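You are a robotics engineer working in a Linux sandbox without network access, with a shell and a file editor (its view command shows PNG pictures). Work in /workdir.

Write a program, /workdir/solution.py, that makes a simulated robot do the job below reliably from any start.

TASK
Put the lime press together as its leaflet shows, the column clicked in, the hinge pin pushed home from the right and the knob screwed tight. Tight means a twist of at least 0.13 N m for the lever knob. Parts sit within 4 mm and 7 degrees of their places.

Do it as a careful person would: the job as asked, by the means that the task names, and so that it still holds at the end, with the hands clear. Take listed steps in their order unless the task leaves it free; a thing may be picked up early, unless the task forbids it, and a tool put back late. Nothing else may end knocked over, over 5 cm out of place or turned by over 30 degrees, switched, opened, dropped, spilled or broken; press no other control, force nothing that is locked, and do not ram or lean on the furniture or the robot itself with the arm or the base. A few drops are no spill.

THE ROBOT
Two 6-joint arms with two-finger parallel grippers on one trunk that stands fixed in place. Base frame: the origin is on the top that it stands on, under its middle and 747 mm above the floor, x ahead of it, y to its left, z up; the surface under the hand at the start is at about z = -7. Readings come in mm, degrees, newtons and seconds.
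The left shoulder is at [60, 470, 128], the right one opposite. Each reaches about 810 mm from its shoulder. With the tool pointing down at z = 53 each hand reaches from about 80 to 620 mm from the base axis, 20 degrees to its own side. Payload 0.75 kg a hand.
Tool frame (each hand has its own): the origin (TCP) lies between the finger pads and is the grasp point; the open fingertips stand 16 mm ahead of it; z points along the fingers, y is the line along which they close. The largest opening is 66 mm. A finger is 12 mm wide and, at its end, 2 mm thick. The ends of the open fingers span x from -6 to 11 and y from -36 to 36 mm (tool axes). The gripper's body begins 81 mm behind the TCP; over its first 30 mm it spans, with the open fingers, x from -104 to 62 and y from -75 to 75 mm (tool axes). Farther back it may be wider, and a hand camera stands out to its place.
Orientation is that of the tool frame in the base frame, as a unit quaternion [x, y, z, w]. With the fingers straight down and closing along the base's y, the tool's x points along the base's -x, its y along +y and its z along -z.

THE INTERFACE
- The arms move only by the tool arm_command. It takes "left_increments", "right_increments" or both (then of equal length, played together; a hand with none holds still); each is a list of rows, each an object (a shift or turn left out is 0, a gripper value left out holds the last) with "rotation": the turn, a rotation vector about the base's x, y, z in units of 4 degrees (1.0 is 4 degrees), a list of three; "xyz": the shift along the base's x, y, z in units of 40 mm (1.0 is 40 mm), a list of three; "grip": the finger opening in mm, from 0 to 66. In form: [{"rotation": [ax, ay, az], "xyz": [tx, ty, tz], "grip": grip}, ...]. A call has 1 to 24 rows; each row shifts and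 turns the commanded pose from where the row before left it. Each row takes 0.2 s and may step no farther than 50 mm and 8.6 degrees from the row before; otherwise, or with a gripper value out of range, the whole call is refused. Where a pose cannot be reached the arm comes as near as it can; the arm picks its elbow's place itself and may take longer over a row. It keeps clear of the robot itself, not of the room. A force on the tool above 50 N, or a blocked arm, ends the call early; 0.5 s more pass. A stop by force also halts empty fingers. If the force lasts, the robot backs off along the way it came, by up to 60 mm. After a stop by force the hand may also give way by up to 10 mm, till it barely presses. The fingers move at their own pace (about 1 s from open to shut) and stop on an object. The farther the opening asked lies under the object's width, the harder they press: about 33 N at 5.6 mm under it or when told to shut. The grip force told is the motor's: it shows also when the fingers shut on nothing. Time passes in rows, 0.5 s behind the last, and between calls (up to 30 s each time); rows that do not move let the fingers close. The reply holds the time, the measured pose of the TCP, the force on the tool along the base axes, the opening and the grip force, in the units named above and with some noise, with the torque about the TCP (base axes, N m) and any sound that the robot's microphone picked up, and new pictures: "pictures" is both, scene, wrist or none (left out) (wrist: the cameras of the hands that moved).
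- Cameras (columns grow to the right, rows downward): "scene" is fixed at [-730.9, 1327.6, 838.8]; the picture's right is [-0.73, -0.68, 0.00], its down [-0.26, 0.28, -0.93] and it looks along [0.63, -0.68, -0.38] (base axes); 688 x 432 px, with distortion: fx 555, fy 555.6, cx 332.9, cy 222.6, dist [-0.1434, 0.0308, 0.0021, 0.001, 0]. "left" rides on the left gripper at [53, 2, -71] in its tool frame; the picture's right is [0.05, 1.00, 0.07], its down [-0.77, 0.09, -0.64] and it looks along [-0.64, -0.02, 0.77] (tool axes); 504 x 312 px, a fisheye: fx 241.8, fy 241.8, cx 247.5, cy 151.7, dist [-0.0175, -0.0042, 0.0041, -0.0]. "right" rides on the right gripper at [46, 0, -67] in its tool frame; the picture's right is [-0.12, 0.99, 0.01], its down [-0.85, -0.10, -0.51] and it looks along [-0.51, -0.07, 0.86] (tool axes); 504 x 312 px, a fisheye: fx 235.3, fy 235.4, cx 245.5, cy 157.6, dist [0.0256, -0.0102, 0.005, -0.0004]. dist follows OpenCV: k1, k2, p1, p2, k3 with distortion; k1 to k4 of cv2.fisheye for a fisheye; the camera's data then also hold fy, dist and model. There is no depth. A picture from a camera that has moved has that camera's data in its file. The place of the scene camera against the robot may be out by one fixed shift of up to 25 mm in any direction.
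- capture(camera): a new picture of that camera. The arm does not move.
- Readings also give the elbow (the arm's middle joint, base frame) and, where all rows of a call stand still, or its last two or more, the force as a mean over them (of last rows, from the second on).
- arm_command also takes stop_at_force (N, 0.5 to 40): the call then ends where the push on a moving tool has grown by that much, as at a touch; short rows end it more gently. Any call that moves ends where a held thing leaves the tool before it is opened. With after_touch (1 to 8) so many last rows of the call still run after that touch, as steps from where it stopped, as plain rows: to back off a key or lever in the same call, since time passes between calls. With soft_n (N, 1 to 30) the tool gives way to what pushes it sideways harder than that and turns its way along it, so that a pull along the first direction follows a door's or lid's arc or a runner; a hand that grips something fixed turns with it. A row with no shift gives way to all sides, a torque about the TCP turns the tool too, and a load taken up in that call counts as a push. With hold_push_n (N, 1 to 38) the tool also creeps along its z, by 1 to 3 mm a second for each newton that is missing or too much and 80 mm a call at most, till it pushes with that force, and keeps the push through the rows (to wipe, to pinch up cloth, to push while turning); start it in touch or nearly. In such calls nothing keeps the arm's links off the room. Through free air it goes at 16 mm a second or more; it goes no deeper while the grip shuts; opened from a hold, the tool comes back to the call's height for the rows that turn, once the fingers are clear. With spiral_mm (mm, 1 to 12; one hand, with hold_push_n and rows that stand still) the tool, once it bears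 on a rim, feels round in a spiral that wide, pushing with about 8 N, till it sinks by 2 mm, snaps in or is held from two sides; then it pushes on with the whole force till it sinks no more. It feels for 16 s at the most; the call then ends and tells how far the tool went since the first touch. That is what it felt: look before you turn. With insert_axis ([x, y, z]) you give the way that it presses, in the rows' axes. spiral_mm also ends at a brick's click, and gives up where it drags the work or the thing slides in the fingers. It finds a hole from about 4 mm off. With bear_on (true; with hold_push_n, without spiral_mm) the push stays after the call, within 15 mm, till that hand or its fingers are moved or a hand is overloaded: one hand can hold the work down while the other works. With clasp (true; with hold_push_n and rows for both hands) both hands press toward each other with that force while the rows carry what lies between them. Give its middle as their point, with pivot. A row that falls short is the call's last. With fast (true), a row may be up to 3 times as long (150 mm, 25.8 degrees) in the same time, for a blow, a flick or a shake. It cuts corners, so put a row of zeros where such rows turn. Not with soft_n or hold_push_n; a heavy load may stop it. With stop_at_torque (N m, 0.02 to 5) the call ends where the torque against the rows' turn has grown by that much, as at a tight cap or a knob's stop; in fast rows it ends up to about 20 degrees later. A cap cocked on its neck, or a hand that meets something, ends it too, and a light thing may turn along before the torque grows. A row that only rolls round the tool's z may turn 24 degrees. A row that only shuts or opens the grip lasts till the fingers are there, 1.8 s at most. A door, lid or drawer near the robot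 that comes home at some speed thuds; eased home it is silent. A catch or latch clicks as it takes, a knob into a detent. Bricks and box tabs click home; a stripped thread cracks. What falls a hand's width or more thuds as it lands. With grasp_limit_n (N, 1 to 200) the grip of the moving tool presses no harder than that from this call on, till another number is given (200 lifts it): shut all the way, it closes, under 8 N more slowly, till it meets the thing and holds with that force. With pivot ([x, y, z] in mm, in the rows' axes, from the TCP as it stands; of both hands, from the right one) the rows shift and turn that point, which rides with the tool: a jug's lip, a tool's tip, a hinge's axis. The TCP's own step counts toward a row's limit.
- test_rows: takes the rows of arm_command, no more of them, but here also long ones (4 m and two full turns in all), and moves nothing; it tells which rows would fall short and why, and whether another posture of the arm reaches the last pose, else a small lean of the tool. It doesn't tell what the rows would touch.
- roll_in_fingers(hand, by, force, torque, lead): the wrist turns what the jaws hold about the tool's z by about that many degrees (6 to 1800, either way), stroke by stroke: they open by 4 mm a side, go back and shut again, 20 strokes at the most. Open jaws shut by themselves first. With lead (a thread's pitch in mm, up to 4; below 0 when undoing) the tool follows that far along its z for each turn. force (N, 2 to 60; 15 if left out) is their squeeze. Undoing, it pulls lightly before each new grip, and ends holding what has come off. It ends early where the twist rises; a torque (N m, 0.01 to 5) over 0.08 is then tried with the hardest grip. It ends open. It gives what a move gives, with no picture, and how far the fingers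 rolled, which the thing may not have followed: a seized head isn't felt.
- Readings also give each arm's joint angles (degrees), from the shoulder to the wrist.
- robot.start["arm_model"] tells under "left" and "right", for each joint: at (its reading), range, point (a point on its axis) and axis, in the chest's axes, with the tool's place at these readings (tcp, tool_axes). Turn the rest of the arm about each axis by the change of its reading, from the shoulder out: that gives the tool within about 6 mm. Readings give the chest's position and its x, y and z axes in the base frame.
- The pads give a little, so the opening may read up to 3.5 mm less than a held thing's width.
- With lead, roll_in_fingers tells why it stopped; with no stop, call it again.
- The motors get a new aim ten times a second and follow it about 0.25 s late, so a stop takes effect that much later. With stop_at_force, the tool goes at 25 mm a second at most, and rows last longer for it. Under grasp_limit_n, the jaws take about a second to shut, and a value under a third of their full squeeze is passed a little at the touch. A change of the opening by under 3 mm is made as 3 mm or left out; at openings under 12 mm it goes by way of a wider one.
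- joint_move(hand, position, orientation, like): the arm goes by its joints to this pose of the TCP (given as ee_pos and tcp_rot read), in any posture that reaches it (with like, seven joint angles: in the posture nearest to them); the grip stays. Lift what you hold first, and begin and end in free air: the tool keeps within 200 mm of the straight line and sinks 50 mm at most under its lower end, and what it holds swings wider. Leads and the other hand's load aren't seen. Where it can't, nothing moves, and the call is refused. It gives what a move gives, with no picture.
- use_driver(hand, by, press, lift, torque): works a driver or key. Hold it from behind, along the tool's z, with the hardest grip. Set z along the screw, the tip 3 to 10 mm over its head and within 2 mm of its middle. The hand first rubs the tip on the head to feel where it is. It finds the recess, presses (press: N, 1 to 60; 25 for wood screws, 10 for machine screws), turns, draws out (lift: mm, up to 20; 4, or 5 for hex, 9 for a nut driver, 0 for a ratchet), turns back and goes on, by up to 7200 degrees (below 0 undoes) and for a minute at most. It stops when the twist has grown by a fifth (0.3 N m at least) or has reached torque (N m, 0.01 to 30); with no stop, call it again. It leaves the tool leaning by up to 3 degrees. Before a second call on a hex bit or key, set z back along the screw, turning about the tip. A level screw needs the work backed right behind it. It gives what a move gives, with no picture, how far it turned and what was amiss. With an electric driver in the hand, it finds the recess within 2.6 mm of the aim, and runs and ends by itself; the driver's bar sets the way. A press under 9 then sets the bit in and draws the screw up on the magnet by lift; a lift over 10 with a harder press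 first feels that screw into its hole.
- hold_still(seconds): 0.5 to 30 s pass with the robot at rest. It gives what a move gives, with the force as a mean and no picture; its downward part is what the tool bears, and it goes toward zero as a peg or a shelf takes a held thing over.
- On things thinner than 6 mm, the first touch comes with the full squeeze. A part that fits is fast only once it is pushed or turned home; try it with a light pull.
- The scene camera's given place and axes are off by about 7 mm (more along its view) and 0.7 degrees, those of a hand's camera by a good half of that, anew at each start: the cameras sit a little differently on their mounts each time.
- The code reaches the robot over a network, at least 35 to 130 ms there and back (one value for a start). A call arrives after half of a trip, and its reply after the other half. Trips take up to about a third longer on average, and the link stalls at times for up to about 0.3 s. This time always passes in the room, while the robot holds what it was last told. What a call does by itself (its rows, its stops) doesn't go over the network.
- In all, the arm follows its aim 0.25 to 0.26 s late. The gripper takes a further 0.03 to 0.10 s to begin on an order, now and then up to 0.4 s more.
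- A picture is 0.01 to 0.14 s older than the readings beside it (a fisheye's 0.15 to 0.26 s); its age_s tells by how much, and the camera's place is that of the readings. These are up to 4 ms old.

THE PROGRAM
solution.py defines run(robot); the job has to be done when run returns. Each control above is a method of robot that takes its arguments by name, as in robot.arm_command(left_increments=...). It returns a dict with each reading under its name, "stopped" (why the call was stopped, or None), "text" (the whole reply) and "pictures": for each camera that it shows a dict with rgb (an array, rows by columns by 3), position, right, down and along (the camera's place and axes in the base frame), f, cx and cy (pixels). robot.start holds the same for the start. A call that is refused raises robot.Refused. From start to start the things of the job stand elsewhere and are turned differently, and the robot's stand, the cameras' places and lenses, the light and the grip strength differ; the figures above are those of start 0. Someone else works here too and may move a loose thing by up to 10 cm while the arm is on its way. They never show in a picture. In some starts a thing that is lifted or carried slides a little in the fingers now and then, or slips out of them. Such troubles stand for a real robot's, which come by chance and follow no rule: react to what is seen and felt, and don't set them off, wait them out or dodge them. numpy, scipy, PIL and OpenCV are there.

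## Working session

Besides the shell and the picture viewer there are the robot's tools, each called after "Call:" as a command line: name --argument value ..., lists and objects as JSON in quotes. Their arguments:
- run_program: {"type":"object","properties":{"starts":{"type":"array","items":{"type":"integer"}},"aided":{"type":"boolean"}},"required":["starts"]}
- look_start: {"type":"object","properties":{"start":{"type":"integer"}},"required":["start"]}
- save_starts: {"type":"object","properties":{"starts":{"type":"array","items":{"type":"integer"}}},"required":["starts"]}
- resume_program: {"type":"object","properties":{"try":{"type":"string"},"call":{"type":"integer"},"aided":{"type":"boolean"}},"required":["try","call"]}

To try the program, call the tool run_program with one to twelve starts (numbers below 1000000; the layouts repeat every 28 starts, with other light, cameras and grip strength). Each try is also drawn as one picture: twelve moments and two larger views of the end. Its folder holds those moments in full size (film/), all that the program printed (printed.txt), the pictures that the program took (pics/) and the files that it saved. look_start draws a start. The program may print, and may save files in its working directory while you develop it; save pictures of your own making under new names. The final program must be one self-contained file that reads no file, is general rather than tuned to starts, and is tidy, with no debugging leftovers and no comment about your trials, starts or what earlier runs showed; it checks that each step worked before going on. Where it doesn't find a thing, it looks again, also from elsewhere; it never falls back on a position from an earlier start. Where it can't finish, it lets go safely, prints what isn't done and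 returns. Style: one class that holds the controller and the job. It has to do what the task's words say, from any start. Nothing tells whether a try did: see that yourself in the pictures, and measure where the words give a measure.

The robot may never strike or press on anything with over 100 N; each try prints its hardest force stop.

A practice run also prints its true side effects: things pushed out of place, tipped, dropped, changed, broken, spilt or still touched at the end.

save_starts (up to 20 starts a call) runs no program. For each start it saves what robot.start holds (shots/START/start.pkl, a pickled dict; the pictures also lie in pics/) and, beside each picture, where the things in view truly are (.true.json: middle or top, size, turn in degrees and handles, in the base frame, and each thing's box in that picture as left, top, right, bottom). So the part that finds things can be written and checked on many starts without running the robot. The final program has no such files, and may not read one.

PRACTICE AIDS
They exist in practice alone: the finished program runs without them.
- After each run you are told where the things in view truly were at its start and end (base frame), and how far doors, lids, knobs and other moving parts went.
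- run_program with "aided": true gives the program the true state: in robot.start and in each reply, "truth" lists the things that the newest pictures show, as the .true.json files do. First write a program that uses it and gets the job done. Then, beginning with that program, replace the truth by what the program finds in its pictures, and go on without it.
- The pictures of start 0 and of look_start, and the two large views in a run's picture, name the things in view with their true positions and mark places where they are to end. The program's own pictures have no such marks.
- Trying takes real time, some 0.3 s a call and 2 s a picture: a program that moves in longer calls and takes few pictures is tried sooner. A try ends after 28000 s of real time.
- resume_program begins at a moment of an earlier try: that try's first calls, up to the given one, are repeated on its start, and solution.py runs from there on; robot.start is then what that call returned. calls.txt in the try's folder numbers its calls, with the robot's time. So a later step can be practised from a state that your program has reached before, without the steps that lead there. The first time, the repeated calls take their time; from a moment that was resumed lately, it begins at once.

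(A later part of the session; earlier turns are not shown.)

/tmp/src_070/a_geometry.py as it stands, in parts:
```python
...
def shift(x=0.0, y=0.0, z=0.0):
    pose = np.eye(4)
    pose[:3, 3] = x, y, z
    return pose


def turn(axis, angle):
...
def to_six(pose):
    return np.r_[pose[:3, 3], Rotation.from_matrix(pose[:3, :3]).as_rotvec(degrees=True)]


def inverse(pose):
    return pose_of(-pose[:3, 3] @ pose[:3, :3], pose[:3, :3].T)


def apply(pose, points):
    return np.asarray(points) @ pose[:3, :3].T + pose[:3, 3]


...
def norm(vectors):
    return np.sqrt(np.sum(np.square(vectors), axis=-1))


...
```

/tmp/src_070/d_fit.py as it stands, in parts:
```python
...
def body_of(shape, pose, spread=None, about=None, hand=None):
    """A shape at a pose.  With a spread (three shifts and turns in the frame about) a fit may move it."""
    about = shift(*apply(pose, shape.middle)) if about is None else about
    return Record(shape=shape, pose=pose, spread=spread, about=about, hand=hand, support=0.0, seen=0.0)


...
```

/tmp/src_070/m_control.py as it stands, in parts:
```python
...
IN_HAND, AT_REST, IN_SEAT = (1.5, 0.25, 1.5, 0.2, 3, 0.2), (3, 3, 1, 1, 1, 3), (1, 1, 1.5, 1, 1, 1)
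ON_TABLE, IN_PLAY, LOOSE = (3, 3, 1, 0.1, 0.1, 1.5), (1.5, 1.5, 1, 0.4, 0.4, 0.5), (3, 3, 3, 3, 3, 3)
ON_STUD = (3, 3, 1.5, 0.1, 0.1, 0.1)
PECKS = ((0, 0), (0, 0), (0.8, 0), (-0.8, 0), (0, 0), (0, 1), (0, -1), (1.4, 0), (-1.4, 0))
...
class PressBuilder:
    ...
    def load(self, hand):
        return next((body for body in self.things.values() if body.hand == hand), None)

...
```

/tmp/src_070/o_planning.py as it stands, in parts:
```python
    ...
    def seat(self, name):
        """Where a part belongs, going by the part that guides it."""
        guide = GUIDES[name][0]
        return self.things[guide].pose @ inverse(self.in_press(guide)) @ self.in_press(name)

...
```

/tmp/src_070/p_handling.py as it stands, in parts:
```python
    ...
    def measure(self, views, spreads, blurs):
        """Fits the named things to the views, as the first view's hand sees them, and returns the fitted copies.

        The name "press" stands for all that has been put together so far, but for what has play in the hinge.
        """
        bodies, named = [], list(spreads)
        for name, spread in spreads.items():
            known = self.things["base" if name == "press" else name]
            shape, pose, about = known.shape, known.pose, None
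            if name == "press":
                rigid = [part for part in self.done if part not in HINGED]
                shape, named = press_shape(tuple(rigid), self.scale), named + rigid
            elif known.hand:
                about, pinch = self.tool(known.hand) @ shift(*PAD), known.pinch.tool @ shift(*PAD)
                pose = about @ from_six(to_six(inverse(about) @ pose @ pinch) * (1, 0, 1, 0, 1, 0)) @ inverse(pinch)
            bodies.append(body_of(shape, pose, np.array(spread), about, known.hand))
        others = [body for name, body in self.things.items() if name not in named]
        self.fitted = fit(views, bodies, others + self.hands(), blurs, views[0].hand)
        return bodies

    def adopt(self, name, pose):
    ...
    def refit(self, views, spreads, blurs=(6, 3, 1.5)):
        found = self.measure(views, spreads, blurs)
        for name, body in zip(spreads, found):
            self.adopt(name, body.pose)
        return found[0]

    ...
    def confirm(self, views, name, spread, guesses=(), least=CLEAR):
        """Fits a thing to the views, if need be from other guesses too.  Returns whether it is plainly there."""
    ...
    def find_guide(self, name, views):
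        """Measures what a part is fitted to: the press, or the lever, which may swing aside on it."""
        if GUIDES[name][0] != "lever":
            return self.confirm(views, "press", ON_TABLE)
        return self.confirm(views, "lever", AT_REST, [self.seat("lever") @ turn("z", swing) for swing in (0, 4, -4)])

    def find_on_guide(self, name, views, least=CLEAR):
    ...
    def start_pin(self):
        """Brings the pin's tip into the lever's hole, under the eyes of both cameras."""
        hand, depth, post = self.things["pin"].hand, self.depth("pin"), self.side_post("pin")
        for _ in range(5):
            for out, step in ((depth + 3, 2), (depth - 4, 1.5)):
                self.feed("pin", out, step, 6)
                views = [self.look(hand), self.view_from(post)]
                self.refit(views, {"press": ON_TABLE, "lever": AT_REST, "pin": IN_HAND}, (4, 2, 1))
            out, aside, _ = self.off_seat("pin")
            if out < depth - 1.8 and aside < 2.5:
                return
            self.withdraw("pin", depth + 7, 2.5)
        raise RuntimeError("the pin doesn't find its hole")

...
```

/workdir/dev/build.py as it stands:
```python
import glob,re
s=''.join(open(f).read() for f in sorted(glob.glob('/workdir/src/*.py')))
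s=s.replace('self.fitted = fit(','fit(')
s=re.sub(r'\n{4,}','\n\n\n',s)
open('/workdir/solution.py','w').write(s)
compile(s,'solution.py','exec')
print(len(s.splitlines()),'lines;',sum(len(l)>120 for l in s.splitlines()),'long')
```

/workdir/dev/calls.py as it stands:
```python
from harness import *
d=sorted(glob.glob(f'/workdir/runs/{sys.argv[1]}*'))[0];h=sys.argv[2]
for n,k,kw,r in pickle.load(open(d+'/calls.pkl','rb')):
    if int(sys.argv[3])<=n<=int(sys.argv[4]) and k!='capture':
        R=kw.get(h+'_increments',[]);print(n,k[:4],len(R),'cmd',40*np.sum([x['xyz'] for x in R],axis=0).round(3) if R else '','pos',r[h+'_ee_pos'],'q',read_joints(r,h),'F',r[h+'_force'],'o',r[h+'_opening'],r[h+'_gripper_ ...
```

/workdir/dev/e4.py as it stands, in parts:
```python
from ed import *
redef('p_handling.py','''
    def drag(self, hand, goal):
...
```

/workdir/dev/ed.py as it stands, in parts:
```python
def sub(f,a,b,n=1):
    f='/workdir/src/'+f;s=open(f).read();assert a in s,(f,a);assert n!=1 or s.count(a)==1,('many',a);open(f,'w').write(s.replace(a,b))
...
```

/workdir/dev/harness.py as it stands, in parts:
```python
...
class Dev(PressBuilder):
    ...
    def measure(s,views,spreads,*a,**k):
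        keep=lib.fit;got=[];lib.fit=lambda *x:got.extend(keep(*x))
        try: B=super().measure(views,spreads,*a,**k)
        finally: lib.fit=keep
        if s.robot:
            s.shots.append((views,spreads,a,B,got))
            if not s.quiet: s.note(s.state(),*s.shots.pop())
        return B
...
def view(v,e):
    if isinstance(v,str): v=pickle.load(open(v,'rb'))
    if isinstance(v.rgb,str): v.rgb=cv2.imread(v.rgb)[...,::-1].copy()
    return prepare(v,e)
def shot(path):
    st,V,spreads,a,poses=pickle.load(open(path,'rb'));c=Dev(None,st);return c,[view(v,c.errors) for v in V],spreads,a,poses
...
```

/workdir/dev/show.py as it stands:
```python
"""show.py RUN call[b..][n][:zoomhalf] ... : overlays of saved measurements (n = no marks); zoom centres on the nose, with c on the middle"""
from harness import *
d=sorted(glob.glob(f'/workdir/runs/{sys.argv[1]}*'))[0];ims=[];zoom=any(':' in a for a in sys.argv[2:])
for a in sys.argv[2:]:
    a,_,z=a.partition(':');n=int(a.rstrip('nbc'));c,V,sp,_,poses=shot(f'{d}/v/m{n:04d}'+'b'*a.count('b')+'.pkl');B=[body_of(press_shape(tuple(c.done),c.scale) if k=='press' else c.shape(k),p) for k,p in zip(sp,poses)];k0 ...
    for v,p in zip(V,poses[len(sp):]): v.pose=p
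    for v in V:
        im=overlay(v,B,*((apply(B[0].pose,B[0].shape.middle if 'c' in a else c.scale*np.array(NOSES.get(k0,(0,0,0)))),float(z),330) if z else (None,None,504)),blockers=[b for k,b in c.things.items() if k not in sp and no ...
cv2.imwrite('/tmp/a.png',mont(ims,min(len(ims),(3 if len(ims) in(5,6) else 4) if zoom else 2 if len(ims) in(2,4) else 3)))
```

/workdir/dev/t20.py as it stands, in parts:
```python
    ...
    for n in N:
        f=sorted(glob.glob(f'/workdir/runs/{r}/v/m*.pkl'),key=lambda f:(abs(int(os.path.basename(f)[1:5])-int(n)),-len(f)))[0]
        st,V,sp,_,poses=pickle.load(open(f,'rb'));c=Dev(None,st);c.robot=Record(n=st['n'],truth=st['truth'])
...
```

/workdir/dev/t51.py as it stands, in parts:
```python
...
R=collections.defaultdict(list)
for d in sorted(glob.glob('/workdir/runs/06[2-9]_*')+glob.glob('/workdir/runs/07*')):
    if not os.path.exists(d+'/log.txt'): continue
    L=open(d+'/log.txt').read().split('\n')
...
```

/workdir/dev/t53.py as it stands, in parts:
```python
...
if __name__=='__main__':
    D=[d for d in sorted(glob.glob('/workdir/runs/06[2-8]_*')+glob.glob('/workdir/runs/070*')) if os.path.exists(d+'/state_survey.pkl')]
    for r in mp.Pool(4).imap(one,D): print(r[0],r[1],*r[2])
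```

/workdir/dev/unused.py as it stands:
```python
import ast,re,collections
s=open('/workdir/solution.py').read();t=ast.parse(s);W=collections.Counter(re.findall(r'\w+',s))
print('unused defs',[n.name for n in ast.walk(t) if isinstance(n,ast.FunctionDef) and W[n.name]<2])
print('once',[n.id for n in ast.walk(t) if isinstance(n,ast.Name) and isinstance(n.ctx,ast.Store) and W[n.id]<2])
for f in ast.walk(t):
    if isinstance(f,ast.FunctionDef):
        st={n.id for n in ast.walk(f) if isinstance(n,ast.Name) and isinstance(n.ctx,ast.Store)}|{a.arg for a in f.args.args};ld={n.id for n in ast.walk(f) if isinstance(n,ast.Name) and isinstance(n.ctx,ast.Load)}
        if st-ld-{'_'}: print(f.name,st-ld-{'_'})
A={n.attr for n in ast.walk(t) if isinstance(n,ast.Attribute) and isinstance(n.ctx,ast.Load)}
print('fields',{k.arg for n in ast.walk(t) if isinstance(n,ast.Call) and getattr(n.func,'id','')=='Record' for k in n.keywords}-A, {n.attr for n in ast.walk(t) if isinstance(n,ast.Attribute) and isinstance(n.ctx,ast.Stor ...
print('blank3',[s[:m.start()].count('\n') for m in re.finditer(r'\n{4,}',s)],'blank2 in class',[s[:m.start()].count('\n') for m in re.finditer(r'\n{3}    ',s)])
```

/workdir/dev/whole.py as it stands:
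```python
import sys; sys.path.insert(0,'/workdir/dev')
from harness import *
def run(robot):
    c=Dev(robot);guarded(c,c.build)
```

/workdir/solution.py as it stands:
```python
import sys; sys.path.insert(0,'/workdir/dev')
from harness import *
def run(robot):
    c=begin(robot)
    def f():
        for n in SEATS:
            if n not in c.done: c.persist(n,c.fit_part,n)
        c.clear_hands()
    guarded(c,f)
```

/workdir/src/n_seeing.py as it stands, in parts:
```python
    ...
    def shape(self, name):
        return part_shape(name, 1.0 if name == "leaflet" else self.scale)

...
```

```bash
cd /workdir/dev; python show.py 070_start138 1075:45 1075b:45 1091:45 1091b:45 1107:45 1107b:45 1140:45 1140b:45; python calls.py 070_start138 right 1080 1084;python calls.py 070_start138 left 1080 1084; for n in 1099 1115 1147; do python calls.py 070_start138 left $n $n;python calls.py 070_start138 right $n $n; done; H=22 ./lg 070_start138 960 1020
```

```text
1080 arm_ 1 cmd [ 0.92 -1.16 -5.  ] pos [199.9, -166.0, 239.0] q [ 65.03   1.49  86.66   0.43 101.25 -72.48] F [2.5, 6.5, 2.9] o 65.5 0.0 
1081 arm_ 1 cmd [-1.92  0.12 -3.36] pos [198.9, -166.1, 235.7] q [ 65.29   1.44  87.35   0.26 100.69 -72.31] F [3.3, 5.7, 2.5] o 65.5 0.1 
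1082 arm_ 1 cmd [-0.04 -0.28 -1.08] pos [198.7, -166.4, 234.7] q [ 65.26   1.28  87.73   0.31 100.33 -72.28] F [3.7, 6.1, 1.8] o 65.5 0.1 
1083 arm_ 3 cmd [0. 0. 0.] pos [202.0, -165.9, 233.9] q [ 64.85   1.21  87.9    0.21  99.61 -72.08] F [5.8, 8.6, 1.4] o 23.9 32.9 
1084 hold 0 cmd  pos [202.0, -165.9, 233.9] q [ 64.85   1.21  87.9    0.21  99.61 -72.08] F [5.7, 9.4, 1.1] o 23.9 33.1 
1080 arm_ 0 cmd  pos [275.5, 404.6, 355.5] q [-15.43 -35.03  99.11  -1.62  92.69  -0.31] F [1.8, -1.1, 2.3] o 0.0 22.9 
1081 arm_ 0 cmd  pos [275.5, 404.6, 355.5] q [-15.43 -35.03  99.11  -1.62  92.69  -0.31] F [2.4, -1.4, 2.0] o 0.0 23.0 
1082 arm_ 0 cmd  pos [275.5, 404.6, 355.5] q [-15.43 -35.03  99.11  -1.62  92.69  -0.31] F [1.7, -0.7, 2.7] o 0.0 22.7 
1083 arm_ 0 cmd  pos [275.5, 404.6, 355.5] q [-15.43 -35.03  99.11  -1.62  92.69  -0.31] F [2.8, -1.0, 2.3] o 0.0 22.6 
1084 hold 0 cmd  pos [275.5, 404.6, 355.5] q [-15.43 -35.03  99.11  -1.62  92.69  -0.31] F [3.6, -0.8, 2.1] o 0.0 22.9 
1099 arm_ 0 cmd  pos [275.4, 404.6, 355.5] q [-15.43 -35.07  99.14  -1.62  92.68  -0.31] F [2.8, -0.2, 2.6] o 0.0 23.0 
1099 arm_ 3 cmd [0. 0. 0.] pos [197.8, -174.4, 231.8] q [ 64.83  -0.57  90.47   0.28  98.9  -70.6 ] F [2.0, 2.2, 1.7] o 24.2 33.6 
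1115 arm_ 0 cmd  pos [275.4, 404.7, 355.5] q [-15.42 -35.07  99.14  -1.62  92.68  -0.31] F [2.1, -0.9, 2.5] o 0.0 22.5 
1115 arm_ 3 cmd [0. 0. 0.] pos [190.7, -182.4, 230.8] q [ 72.67   1.16  90.2  -11.62 103.78 -60.38] F [2.5, 3.3, -0.9] o 24.4 33.2 
1147 arm_ 0 cmd  pos [276.6, 406.2, 350.0] q [-15.59 -34.9  100.    -0.92  92.4   -0.32] F [0.0, -1.0, -2.4] o 65.5 0.2 
1147 arm_ 3 cmd [0. 0. 0.] pos [185.4, -194.7, 230.7] q [ 66.3   -9.76 100.42  -1.2   90.89 -61.88] F [2.5, 3.6, -1.8] o 37.4 33.5 
963 adv 6.8 n5 [-.4 1.3 -6.9] r0.6 F [3 -4 7]
969 m1 pin s0.71/60 [-.6 -1.4 -.6 0 0 3.2]
970 # grasp pin right c1.5 [-5 0 20 0 180 0]
973 m1 pin s0.71/49 [1.2 1.5 -.1 -.1 .2 -.4]
979 adv -.3 n5 [.3 -.7 .3] r0.2 F [1 1 2]
980 grip 16.9 33.3
983 m1 pin s0.71/43 [-.7 .6 -.6 .1 -.5 0]
987 m1 pin s0.71/43 [-.1 0 .2 0 .2 0]
992 m5 lever s0.55/262 [.9 1.1 -.1 2.2 -.9 -.8]
995 adv .7 n2 [.5 .5 .9] r0.3 F [-3 -3 -2]
1002 m1 pin s0.64/85 [.6 -.1 -.8 0 -.4 .1]
1002 m pin s0.62/85 [.2 0 -.3 0 -.2 0] lever s0.57/483 [0 0 -.4 -.1 -.1 .5]
1002 m pin s0.63/85 [.1 0 -.2 0 .3 0] lever s0.57/485 [-.1 -.1 -.5 -.4 -.1 .1]
1006 adv .2 n4 [.2 .1 -.7] r0.1 F [-3 -2 -2]
1011 m press s0.55/431 [.2 .1 -.4 .1 -.1 .1] lever s0.49/255 [-.4 -1 -.3 -4.2 2.4 .1] pin s0.64/70 [.2 0 -.2 0 .3 -.1]
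1016 adv .6 n5 [.7 .1 .3] r0.1 F [-3 -4 -2]
1020 m press s0.54/401 [-.1 .2 .7 0 0 0] lever s0.48/255 [-.1 -.5 .6 -2.1 1.7 -.1] pin s0.64/65 [.3 0 -.4 0 0 0]
```

View /tmp/a.png

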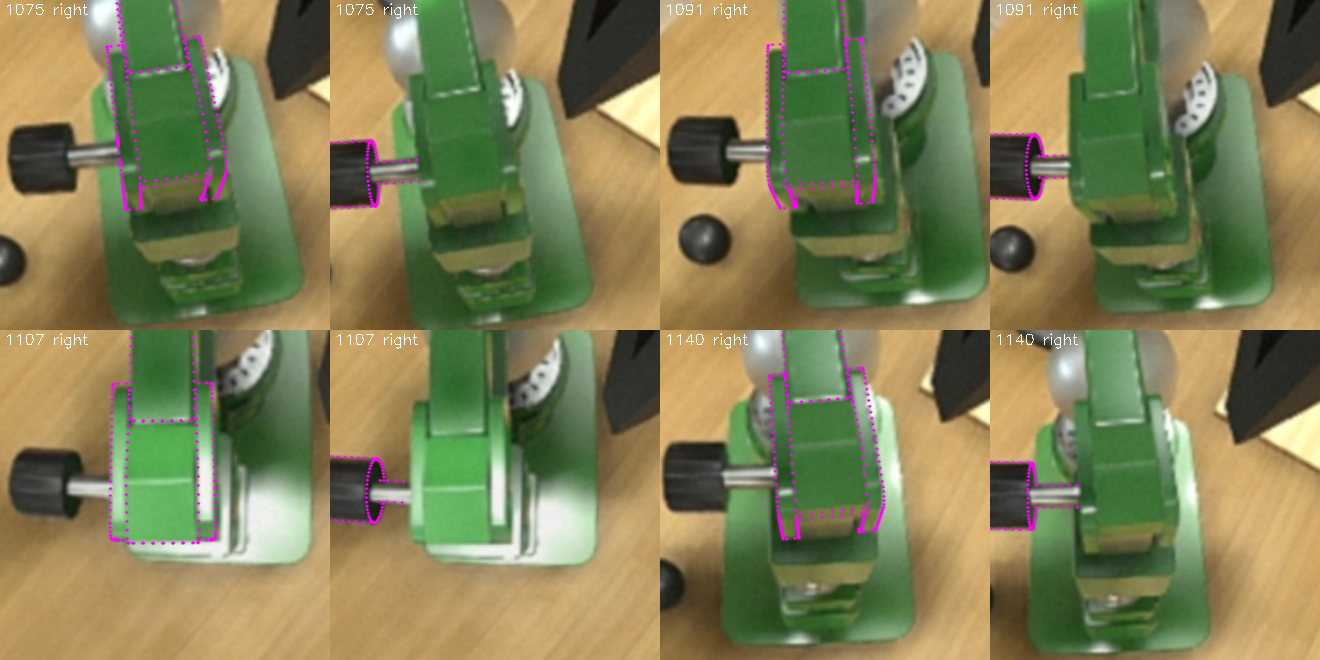

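```bash
cd /workdir/dev; cat > t55.py <<'E'
from harness import *
for d in sorted(glob.glob('/workdir/runs/06[6-8]_*')+glob.glob('/workdir/runs/07*')):
    if not os.path.exists(d+'/log.txt'): continue
    L=open(d+'/log.txt').read().split('\n')
    i=[k for k,l in enumerate(L) if ' drove ' in l]
    j=[k for k,l in enumerate(L) if 'fitted pin' in l]
    if not i or not j: continue
    S=L[i[0]:j[0]];n=[int(l.split()[0]) for l in S if ' m lever' in l][0]
    st,V,sp,a,poses=pickle.load(open(f'{d}/v/m{n:04d}.pkl','rb'));c=Dev(None,st);H=shift(z=c.scale*HINGE_Z)
    V=[view(v,c.errors) for v in V]
    f=lambda P:str(to_six(inverse(c.seat('lever')@H)@P@H).round(1).tolist()).replace(',','')
    old=c.measure(V,{'lever':ON_TABLE},(6,3,1.5))[0]
    c.adopt('lever',c.seat('lever'));new=c.measure(V,{'lever':ON_TABLE},(6,3,1.5))[0]
    print(d[-3:],f(old.pose),f'{old.support:.2f}','|',f(new.pose),f'{new.support:.2f}',[round(float(l.split()[2])-c.scale*(PIN_HEAD+2*CHEEK_Y),1).item() for l in S if ' grip ' in l])
E
python t55.py
```

```text
100 [-0.5 1.7 0.5 7.5 1.7 -0.3] 0.50 | [-0.0 0.2 -0.3 0.0 0.0 0.1] 0.54 [-12.8, -12.2, -0.0]
101 [-2.1 1.0 0.7 0.1 1.0 -0.1] 0.65 | [-2.4 0.9 0.3 -0.1 -0.0 0.1] 0.67 [0.2]
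102 [0.4 0.3 0.5 0.2 1.1 -0.3] 0.60 | [-2.3 0.4 -0.4 0.0 -0.0 -0.3] 0.56 [0.1]
103 [-1.6 0.2 1.0 0.1 1.2 -0.8] 0.63 | [-1.9 0.1 0.4 -0.0 0.0 -0.6] 0.65 [-0.0]
104 [0.6 0.5 0.5 2.5 0.8 -0.5] 0.61 | [-0.3 -0.1 -0.2 -0.0 0.0 -0.3] 0.63 [-0.2]
105 [-3.4 -1.1 1.4 -0.3 1.3 -1.2] 0.62 | [-3.2 -1.1 1.3 -0.1 0.0 -1.0] 0.63 [-0.2]
106 [-1.2 5.6 -0.1 0.6 1.0 -3.3] 0.56 | [-1.7 5.5 -0.2 -0.0 0.0 -3.3] 0.53 [-0.3]
107 [-1.0 6.6 0.6 -0.9 1.5 -4.1] 0.58 | [0.3 6.6 -0.5 -0.0 0.1 -4.0] 0.57 [-0.1]
t96 [-0.0 0.1 -0.5 1.0 1.6 1.3] 0.49 | [1.7 -0.3 -1.6 -0.0 0.1 1.5] 0.46 [-0.2]
t97 [0.9 0.8 1.6 -0.2 1.2 -0.7] 0.56 | [1.2 0.5 0.2 -0.0 0.1 -0.4] 0.54 [-0.1]
t98 [-0.6 2.1 1.1 1.0 1.2 -0.4] 0.57 | [-1.1 1.9 0.6 -0.0 -0.0 -0.3] 0.60 [-0.1]
t99 [1.1 -0.4 0.1 0.2 1.3 -0.5] 0.57 | [0.8 -0.6 -0.9 -0.0 0.0 -0.3] 0.55 [0.0]
108 [-0.5 6.3 0.1 -0.3 1.3 -3.2] 0.62 | [-0.3 6.3 -0.2 0.0 0.0 -3.1] 0.62 [-0.4]
109 [-1.0 -0.0 0.0 0.5 1.0 -0.2] 0.59 | [-1.0 -0.2 -0.4 -0.0 -0.0 -0.1] 0.60 [-0.1]
110 [1.5 -0.3 -0.7 -1.2 1.0 0.3] 0.53 | [1.7 -0.1 -1.4 -0.0 0.0 0.4] 0.55 [0.1]
111 [-2.3 -1.1 -1.4 -1.5 1.7 -0.3] 0.62 | [-2.2 -0.9 -1.8 -0.0 -0.0 -0.0] 0.64 [-0.0]
113 [0.9 4.5 0.8 -0.4 1.5 2.9] 0.57 | [1.8 4.4 -0.7 -0.0 0.0 3.1] 0.57 [-0.4]
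114 [-2.9 -1.3 -1.6 -1.2 1.5 -1.0] 0.61 | [-3.3 -1.3 -2.3 -0.0 -0.0 -0.7] 0.62 [-0.1]
115 [-1.1 -0.6 -1.8 -1.9 0.6 -0.4] 0.57 | [-1.3 -0.4 -2.3 -0.0 -0.1 -0.3] 0.58 [0.2]
116 [0.9 1.5 -0.0 0.1 0.9 -1.2] 0.58 | [1.4 1.4 -0.3 0.0 0.1 -1.1] 0.55 [0.1]
117 [-0.4 2.6 0.4 0.0 1.3 -1.0] 0.65 | [-0.2 2.3 -1.4 -0.1 0.0 -0.8] 0.65 [-0.3]
118 [0.5 1.1 -0.1 0.4 1.0 -0.3] 0.56 | [-2.2 1.1 -1.3 0.0 -0.0 -0.3] 0.56 [-0.1]
119 [1.9 0.2 -0.8 -0.1 1.3 -0.9] 0.50 | [2.3 0.2 -0.9 0.0 0.0 -0.5] 0.48 [0.0]
112 [-1.4 3.6 0.2 -0.6 1.1 -2.0] 0.62 | [-1.7 3.7 -0.1 -0.0 -0.0 -1.8] 0.63 [0.0]
114 [0.6 0.8 0.7 -0.0 1.1 -0.7] 0.57 | [1.4 0.7 0.0 0.0 0.1 -0.7] 0.54 [-0.0]
120 [0.9 0.1 0.5 -0.1 0.9 -0.5] 0.56 | [1.1 0.0 -0.1 -0.0 0.1 -0.4] 0.54 [-0.2]
121 [-0.1 -0.4 0.9 1.3 1.3 -0.4] 0.59 | [0.1 -0.4 1.0 -0.0 0.1 -0.4] 0.54 [0.1]
122 [0.1 0.2 0.7 2.0 1.3 -0.7] 0.61 | [1.0 -0.4 -1.0 -0.0 0.0 -0.5] 0.61 [-0.3]
123 [-3.3 -0.4 -0.2 -0.8 1.3 -0.5] 0.52 | [-2.2 -0.4 -0.9 0.0 0.0 -0.4] 0.53 [0.1]
124 [-0.5 -1.3 -0.2 0.9 1.7 -0.2] 0.53 | [1.2 -1.5 -0.6 -0.0 0.1 0.1] 0.51 [-13.1, -13.1, 0.1]
125 [-4.4 5.6 -2.4 0.3 1.1 -0.5] 0.35 | [-4.2 5.8 -2.6 -0.0 -0.0 -0.7] 0.34 [5.0, -0.2]
126 [-1.0 1.8 0.6 -0.1 1.1 -1.0] 0.61 | [-0.7 1.8 0.6 -0.0 -0.0 -0.7] 0.64 [-0.2]
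127 [-0.1 0.2 1.0 -1.5 1.5 -0.5] 0.56 | [1.1 0.2 -0.0 -0.0 0.1 -0.4] 0.55 [-0.1]
128 [0.6 0.3 -0.0 -0.8 1.0 -0.4] 0.60 | [0.9 0.5 -0.6 0.0 0.0 -0.4] 0.59 [-0.3]
129 [1.0 0.1 -0.1 0.0 1.2 -0.2] 0.53 | [1.9 -0.1 -0.6 -0.0 0.1 -0.0] 0.50 [0.0]
130 [-0.1 1.2 1.1 0.4 1.5 -0.4] 0.61 | [1.0 1.1 0.3 -0.0 0.1 -0.4] 0.57 [-0.2]
131 [-1.2 0.4 1.2 -0.4 0.9 -0.2] 0.61 | [-1.4 0.3 0.8 -0.0 -0.0 -0.0] 0.63 [0.2]
133 [-6.1 2.7 -2.7 1.3 0.9 -3.4] 0.62 | [-5.4 2.7 -2.4 -0.0 0.0 -3.4] 0.63 [-0.1]
134 [-0.2 6.7 -0.5 0.3 1.3 -3.4] 0.62 | [-0.7 6.6 -0.8 -0.0 0.0 -3.4] 0.60 [0.0]
135 [-1.5 -0.1 1.3 -0.6 1.6 1.1] 0.56 | [-1.8 -0.1 0.9 -0.0 -0.0 1.5] 0.58 [-0.2]
136 [-1.2 5.8 -0.9 0.7 1.0 -3.4] 0.55 | [-1.0 5.6 -1.0 -0.1 0.0 -2.8] 0.57 [-0.2]
137 [-1.7 -0.5 -1.3 -1.2 0.7 -0.4] 0.52 | [-1.5 -0.3 -1.3 -0.0 -0.0 -0.4] 0.52 [0.1]
138 [0.9 1.9 1.3 7.6 2.0 -0.3] 0.56 | [1.9 0.3 -1.4 -0.0 0.0 -0.2] 0.54 [-13.5, -13.2, -13.0, 0.0]
139 [0.8 0.6 -0.1 -0.3 1.4 -0.5] 0.60 | [0.3 0.6 -0.7 -0.0 0.0 -0.4] 0.59 [-0.0]
132 [-0.6 -0.1 -0.8 1.7 0.3 -0.3] 0.61 | [-0.5 -0.4 -0.7 -0.0 0.0 -0.2] 0.63 [0.0]
```

```bash
cd /workdir/dev; python - <<'E'
from ed import *
sub('p_handling.py','''            bodies.append(body_of(shape, pose, np.array(spread), about, known.hand))
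''','''            elif name in self.done:
                about = pose @ shift(*shape.middle)
            bodies.append(body_of(shape, pose, np.array(spread), about, known.hand))
''')
sub('p_handling.py','''        return self.confirm(views, "lever", AT_REST, [self.seat("lever") @ turn("z", swing) for swing in (0, 4, -4)])
''','''        return self.confirm(views, "lever", ON_COLUMN, [self.seat("lever") @ turn("z", swing) for swing in (0, 4, -4)])
''')
sub('p_handling.py','"lever": AT_REST, "pin"','"lever": ON_COLUMN, "pin"')
sub('m_control.py','ON_STUD = (3, 3, 1.5, 0.1, 0.1, 0.1)','ON_COLUMN, ON_STUD = (3, 3, 1, 0.2, 1, 3), (3, 3, 1.5, 0.1, 0.1, 0.1)')
E
cat > t56.py <<'E'
"""replay the lever's measurements from the pin's lining up to the first pinch"""
from harness import *
for d in sorted(glob.glob('/workdir/runs/06[6-8]_*')+glob.glob('/workdir/runs/070*')):
    L=open(d+'/log.txt').read().split('\n')
    i=[k for k,l in enumerate(L) if ' drove ' in l];j=[k for k,l in enumerate(L) if 'fitted pin' in l]
    if not i or not j: continue
    n1=[int(l.split()[0]) for l in L[i[0]:j[0]] if ' m lever' in l][0];n0=[int(l.split()[3]) for l in L if l.startswith('== pin_taken')][0]
    P=None;out=[]
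    for f in sorted(glob.glob(d+'/v/m*.pkl')):
        n=int(os.path.basename(f)[1:5])
        if not n0<=n<=n1: continue
        if 'lever' not in pickle.load(open(f,'rb'))[2]: continue
        c,V,sp,a,poses=shot(f);H=shift(z=c.scale*HINGE_Z);old=poses[list(sp).index('lever')]
        if P is None: c.find_guide('pin',V);s=c.measure(V,{'lever':(.01,)*6},(1.5,))[0].support
        else:
            c.things['lever'].pose=P;c.refit(V,{k:ON_COLUMN if k=='lever' and x==AT_REST else x for k,x in sp.items()},*a)
        P=c.things['lever'].pose
        g=lambda P:to_six(inverse(c.seat('lever')@H)@P@H)
        hole=lambda P:apply(inverse(c.seat('lever'))@P@H,(0,CHEEK_Y,0))
        out.append((g(old)[3],g(P)[3],norm((hole(P)-hole(old))[::2])))
    o=np.array(out);print(d[-3:],f'{s:.2f} roll old {o[0,0]:.1f} {o[-1,0]:.1f} new {o[0,1]:.1f} {o[-1,1]:.1f} hole diff',*o[:,2].round(1))
E
python t56.py
```

```text
100 0.54 roll old 5.6 7.5 new 1.4 1.9 hole diff 1.1 1.1 1.4 1.6 1.4 0.9
101 0.61 roll old 0.1 0.1 new 0.3 0.5 hole diff 0.0 0.0 0.0 0.0 0.0 0.1
102 0.64 roll old 0.6 0.2 new 0.3 0.3 hole diff 0.1 0.0 0.0 0.1 0.0 0.0
103 0.52 roll old 0.1 0.1 new 0.8 0.6 hole diff 0.1 0.1 0.1 0.1 0.1 0.2
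104 0.62 roll old 1.7 2.5 new -0.9 0.7 hole diff 0.5 0.5 0.3 0.4 0.4 0.9
105 0.59 roll old -0.6 -0.3 new -1.0 -0.4 hole diff 0.1 0.1 0.0 0.0 0.0 0.1
106 0.55 roll old 1.3 0.6 new 1.3 0.9 hole diff 0.0 0.0 0.0 0.0 0.1 0.4
107 0.59 roll old 0.2 -0.9 new 0.7 0.3 hole diff 0.1 0.1 0.1 0.1 0.2 0.2
t96 0.56 roll old -0.3 1.0 new 1.1 1.1 hole diff 0.2 0.2 0.2 0.0 0.0 0.0
t97 0.57 roll old 0.2 -0.2 new 0.3 0.4 hole diff 0.0 0.0 0.0 0.1 0.1 0.1
t98 0.56 roll old -0.0 1.0 new 1.7 1.3 hole diff 0.2 0.2 0.1 0.1 0.0 0.1
t99 0.63 roll old 0.2 0.2 new 0.7 0.7 hole diff 0.0 0.1 0.0 0.1 0.1 0.0
108 0.56 roll old -1.0 -0.3 new -1.0 -0.4 hole diff 0.0 0.0 0.0 0.0 0.0 0.0
109 0.55 roll old -0.0 0.5 new 0.7 0.9 hole diff 0.1 0.1 0.1 0.0 0.1 0.1
110 0.56 roll old -0.3 -1.2 new 1.0 0.6 hole diff 0.2 0.2 0.1 0.2 0.1 1.0
111 0.54 roll old -1.1 -1.5 new 0.8 0.3 hole diff 0.1 0.3 0.0 0.2 0.2 0.6
113 0.60 roll old -0.2 -0.4 new 1.2 0.8 hole diff 0.1 0.2 0.1 0.2 0.1 0.4
114 0.57 roll old -0.2 -1.2 new 1.4 0.4 hole diff 0.2 0.2 0.1 0.1 0.2 0.8
115 0.57 roll old -2.1 -1.9 new -1.6 -1.2 hole diff 0.1 0.1 0.1 0.1 0.1 0.2
116 0.58 roll old 0.3 0.1 new 1.1 1.0 hole diff 0.1 0.1 0.1 0.0 0.1 0.5
117 0.54 roll old 0.3 0.0 new -1.2 -0.7 hole diff 0.4 0.3 0.1 0.1 0.1 0.0
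118 0.61 roll old 0.8 0.4 new 1.0 0.9 hole diff 0.0 0.0 0.0 0.0 0.2 0.5
119 0.57 roll old 0.8 -0.1 new 0.6 0.5 hole diff 0.0 0.1 0.1 0.1 0.1 0.1
112 0.59 roll old -0.7 -0.6 new -1.0 -0.6 hole diff 0.0 0.0 0.0 0.0 0.0 0.0
114 0.60 roll old 0.6 -0.0 new 1.4 0.8 hole diff 0.2 0.1 0.1 0.1 0.1 0.3
120 0.59 roll old -0.2 -0.1 new 1.0 0.6 hole diff 0.2 0.2 0.1 0.1 0.1 0.3
121 0.61 roll old 0.5 1.3 new 0.1 0.5 hole diff 0.0 0.0 0.0 0.0 0.1 0.3
122 0.61 roll old 1.8 2.0 new -1.5 0.2 hole diff 0.4 0.8 0.4 0.1 0.3 0.4
123 0.57 roll old -1.3 -0.8 new -1.4 -0.4 hole diff 0.0 0.0 0.0 0.0 0.1 0.2
124 0.57 roll old -0.0 0.9 new -0.3 -0.1 hole diff 0.0 0.1 0.1 0.3 0.2 0.2
125 0.48 roll old 0.4 0.3 new -0.7 -0.0 hole diff 0.2 0.2 0.2 0.1 0.1 0.2
126 0.61 roll old 0.0 -0.1 new 1.1 0.9 hole diff 0.1 0.2 0.3 0.1 0.1 0.5
127 0.60 roll old -1.7 -1.5 new 0.7 0.1 hole diff 0.2 0.3 0.3 0.2 0.1 0.2
128 0.56 roll old -0.3 -0.8 new 0.8 0.2 hole diff 0.2 0.3 0.2 0.2 0.2 0.1
129 0.63 roll old 0.5 0.0 new 1.3 1.0 hole diff 0.1 0.1 0.1 0.1 0.1 0.3
130 0.61 roll old 0.1 0.4 new 0.4 0.6 hole diff 0.0 0.0 0.0 0.0 0.0 0.1
131 0.56 roll old -0.5 -0.4 new 0.6 0.2 hole diff 0.2 0.2 0.1 0.1 0.1 0.2
133 0.61 roll old 2.2 1.3 new 1.3 1.6 hole diff 0.3 0.1 0.0 0.0 0.0 0.1
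134 0.61 roll old 0.5 0.3 new 1.0 0.8 hole diff 0.0 0.1 0.0 0.2 0.1 0.1
135 0.52 roll old -0.3 -0.6 new 0.8 0.4 hole diff 0.2 0.2 0.1 0.2 0.1 0.2
136 0.60 roll old -0.8 0.7 new -1.0 -0.4 hole diff 0.0 0.0 0.0 0.2 0.4 0.5
137 0.56 roll old -0.6 -1.2 new 0.6 0.0 hole diff 0.3 0.2 0.1 0.2 0.1 0.2
138 0.54 roll old -0.2 7.6 new 1.7 1.2 hole diff 0.4 0.3 0.1 1.6 2.4 2.3
139 0.61 roll old -0.7 -0.3 new 0.5 0.0 hole diff 0.3 0.2 0.0 0.0 0.0 0.2
```

```bash
cd /workdir; python dev/build.py; awk 'length>120' solution.py; python dev/unused.py; cp solution.py dev/solution_072.py; cp dev/whole.py solution.py
```

```text
2516 lines; 0 long
unused defs ['__init__']
once []
fields {None} set()
blank3 [] blank2 in class []
```

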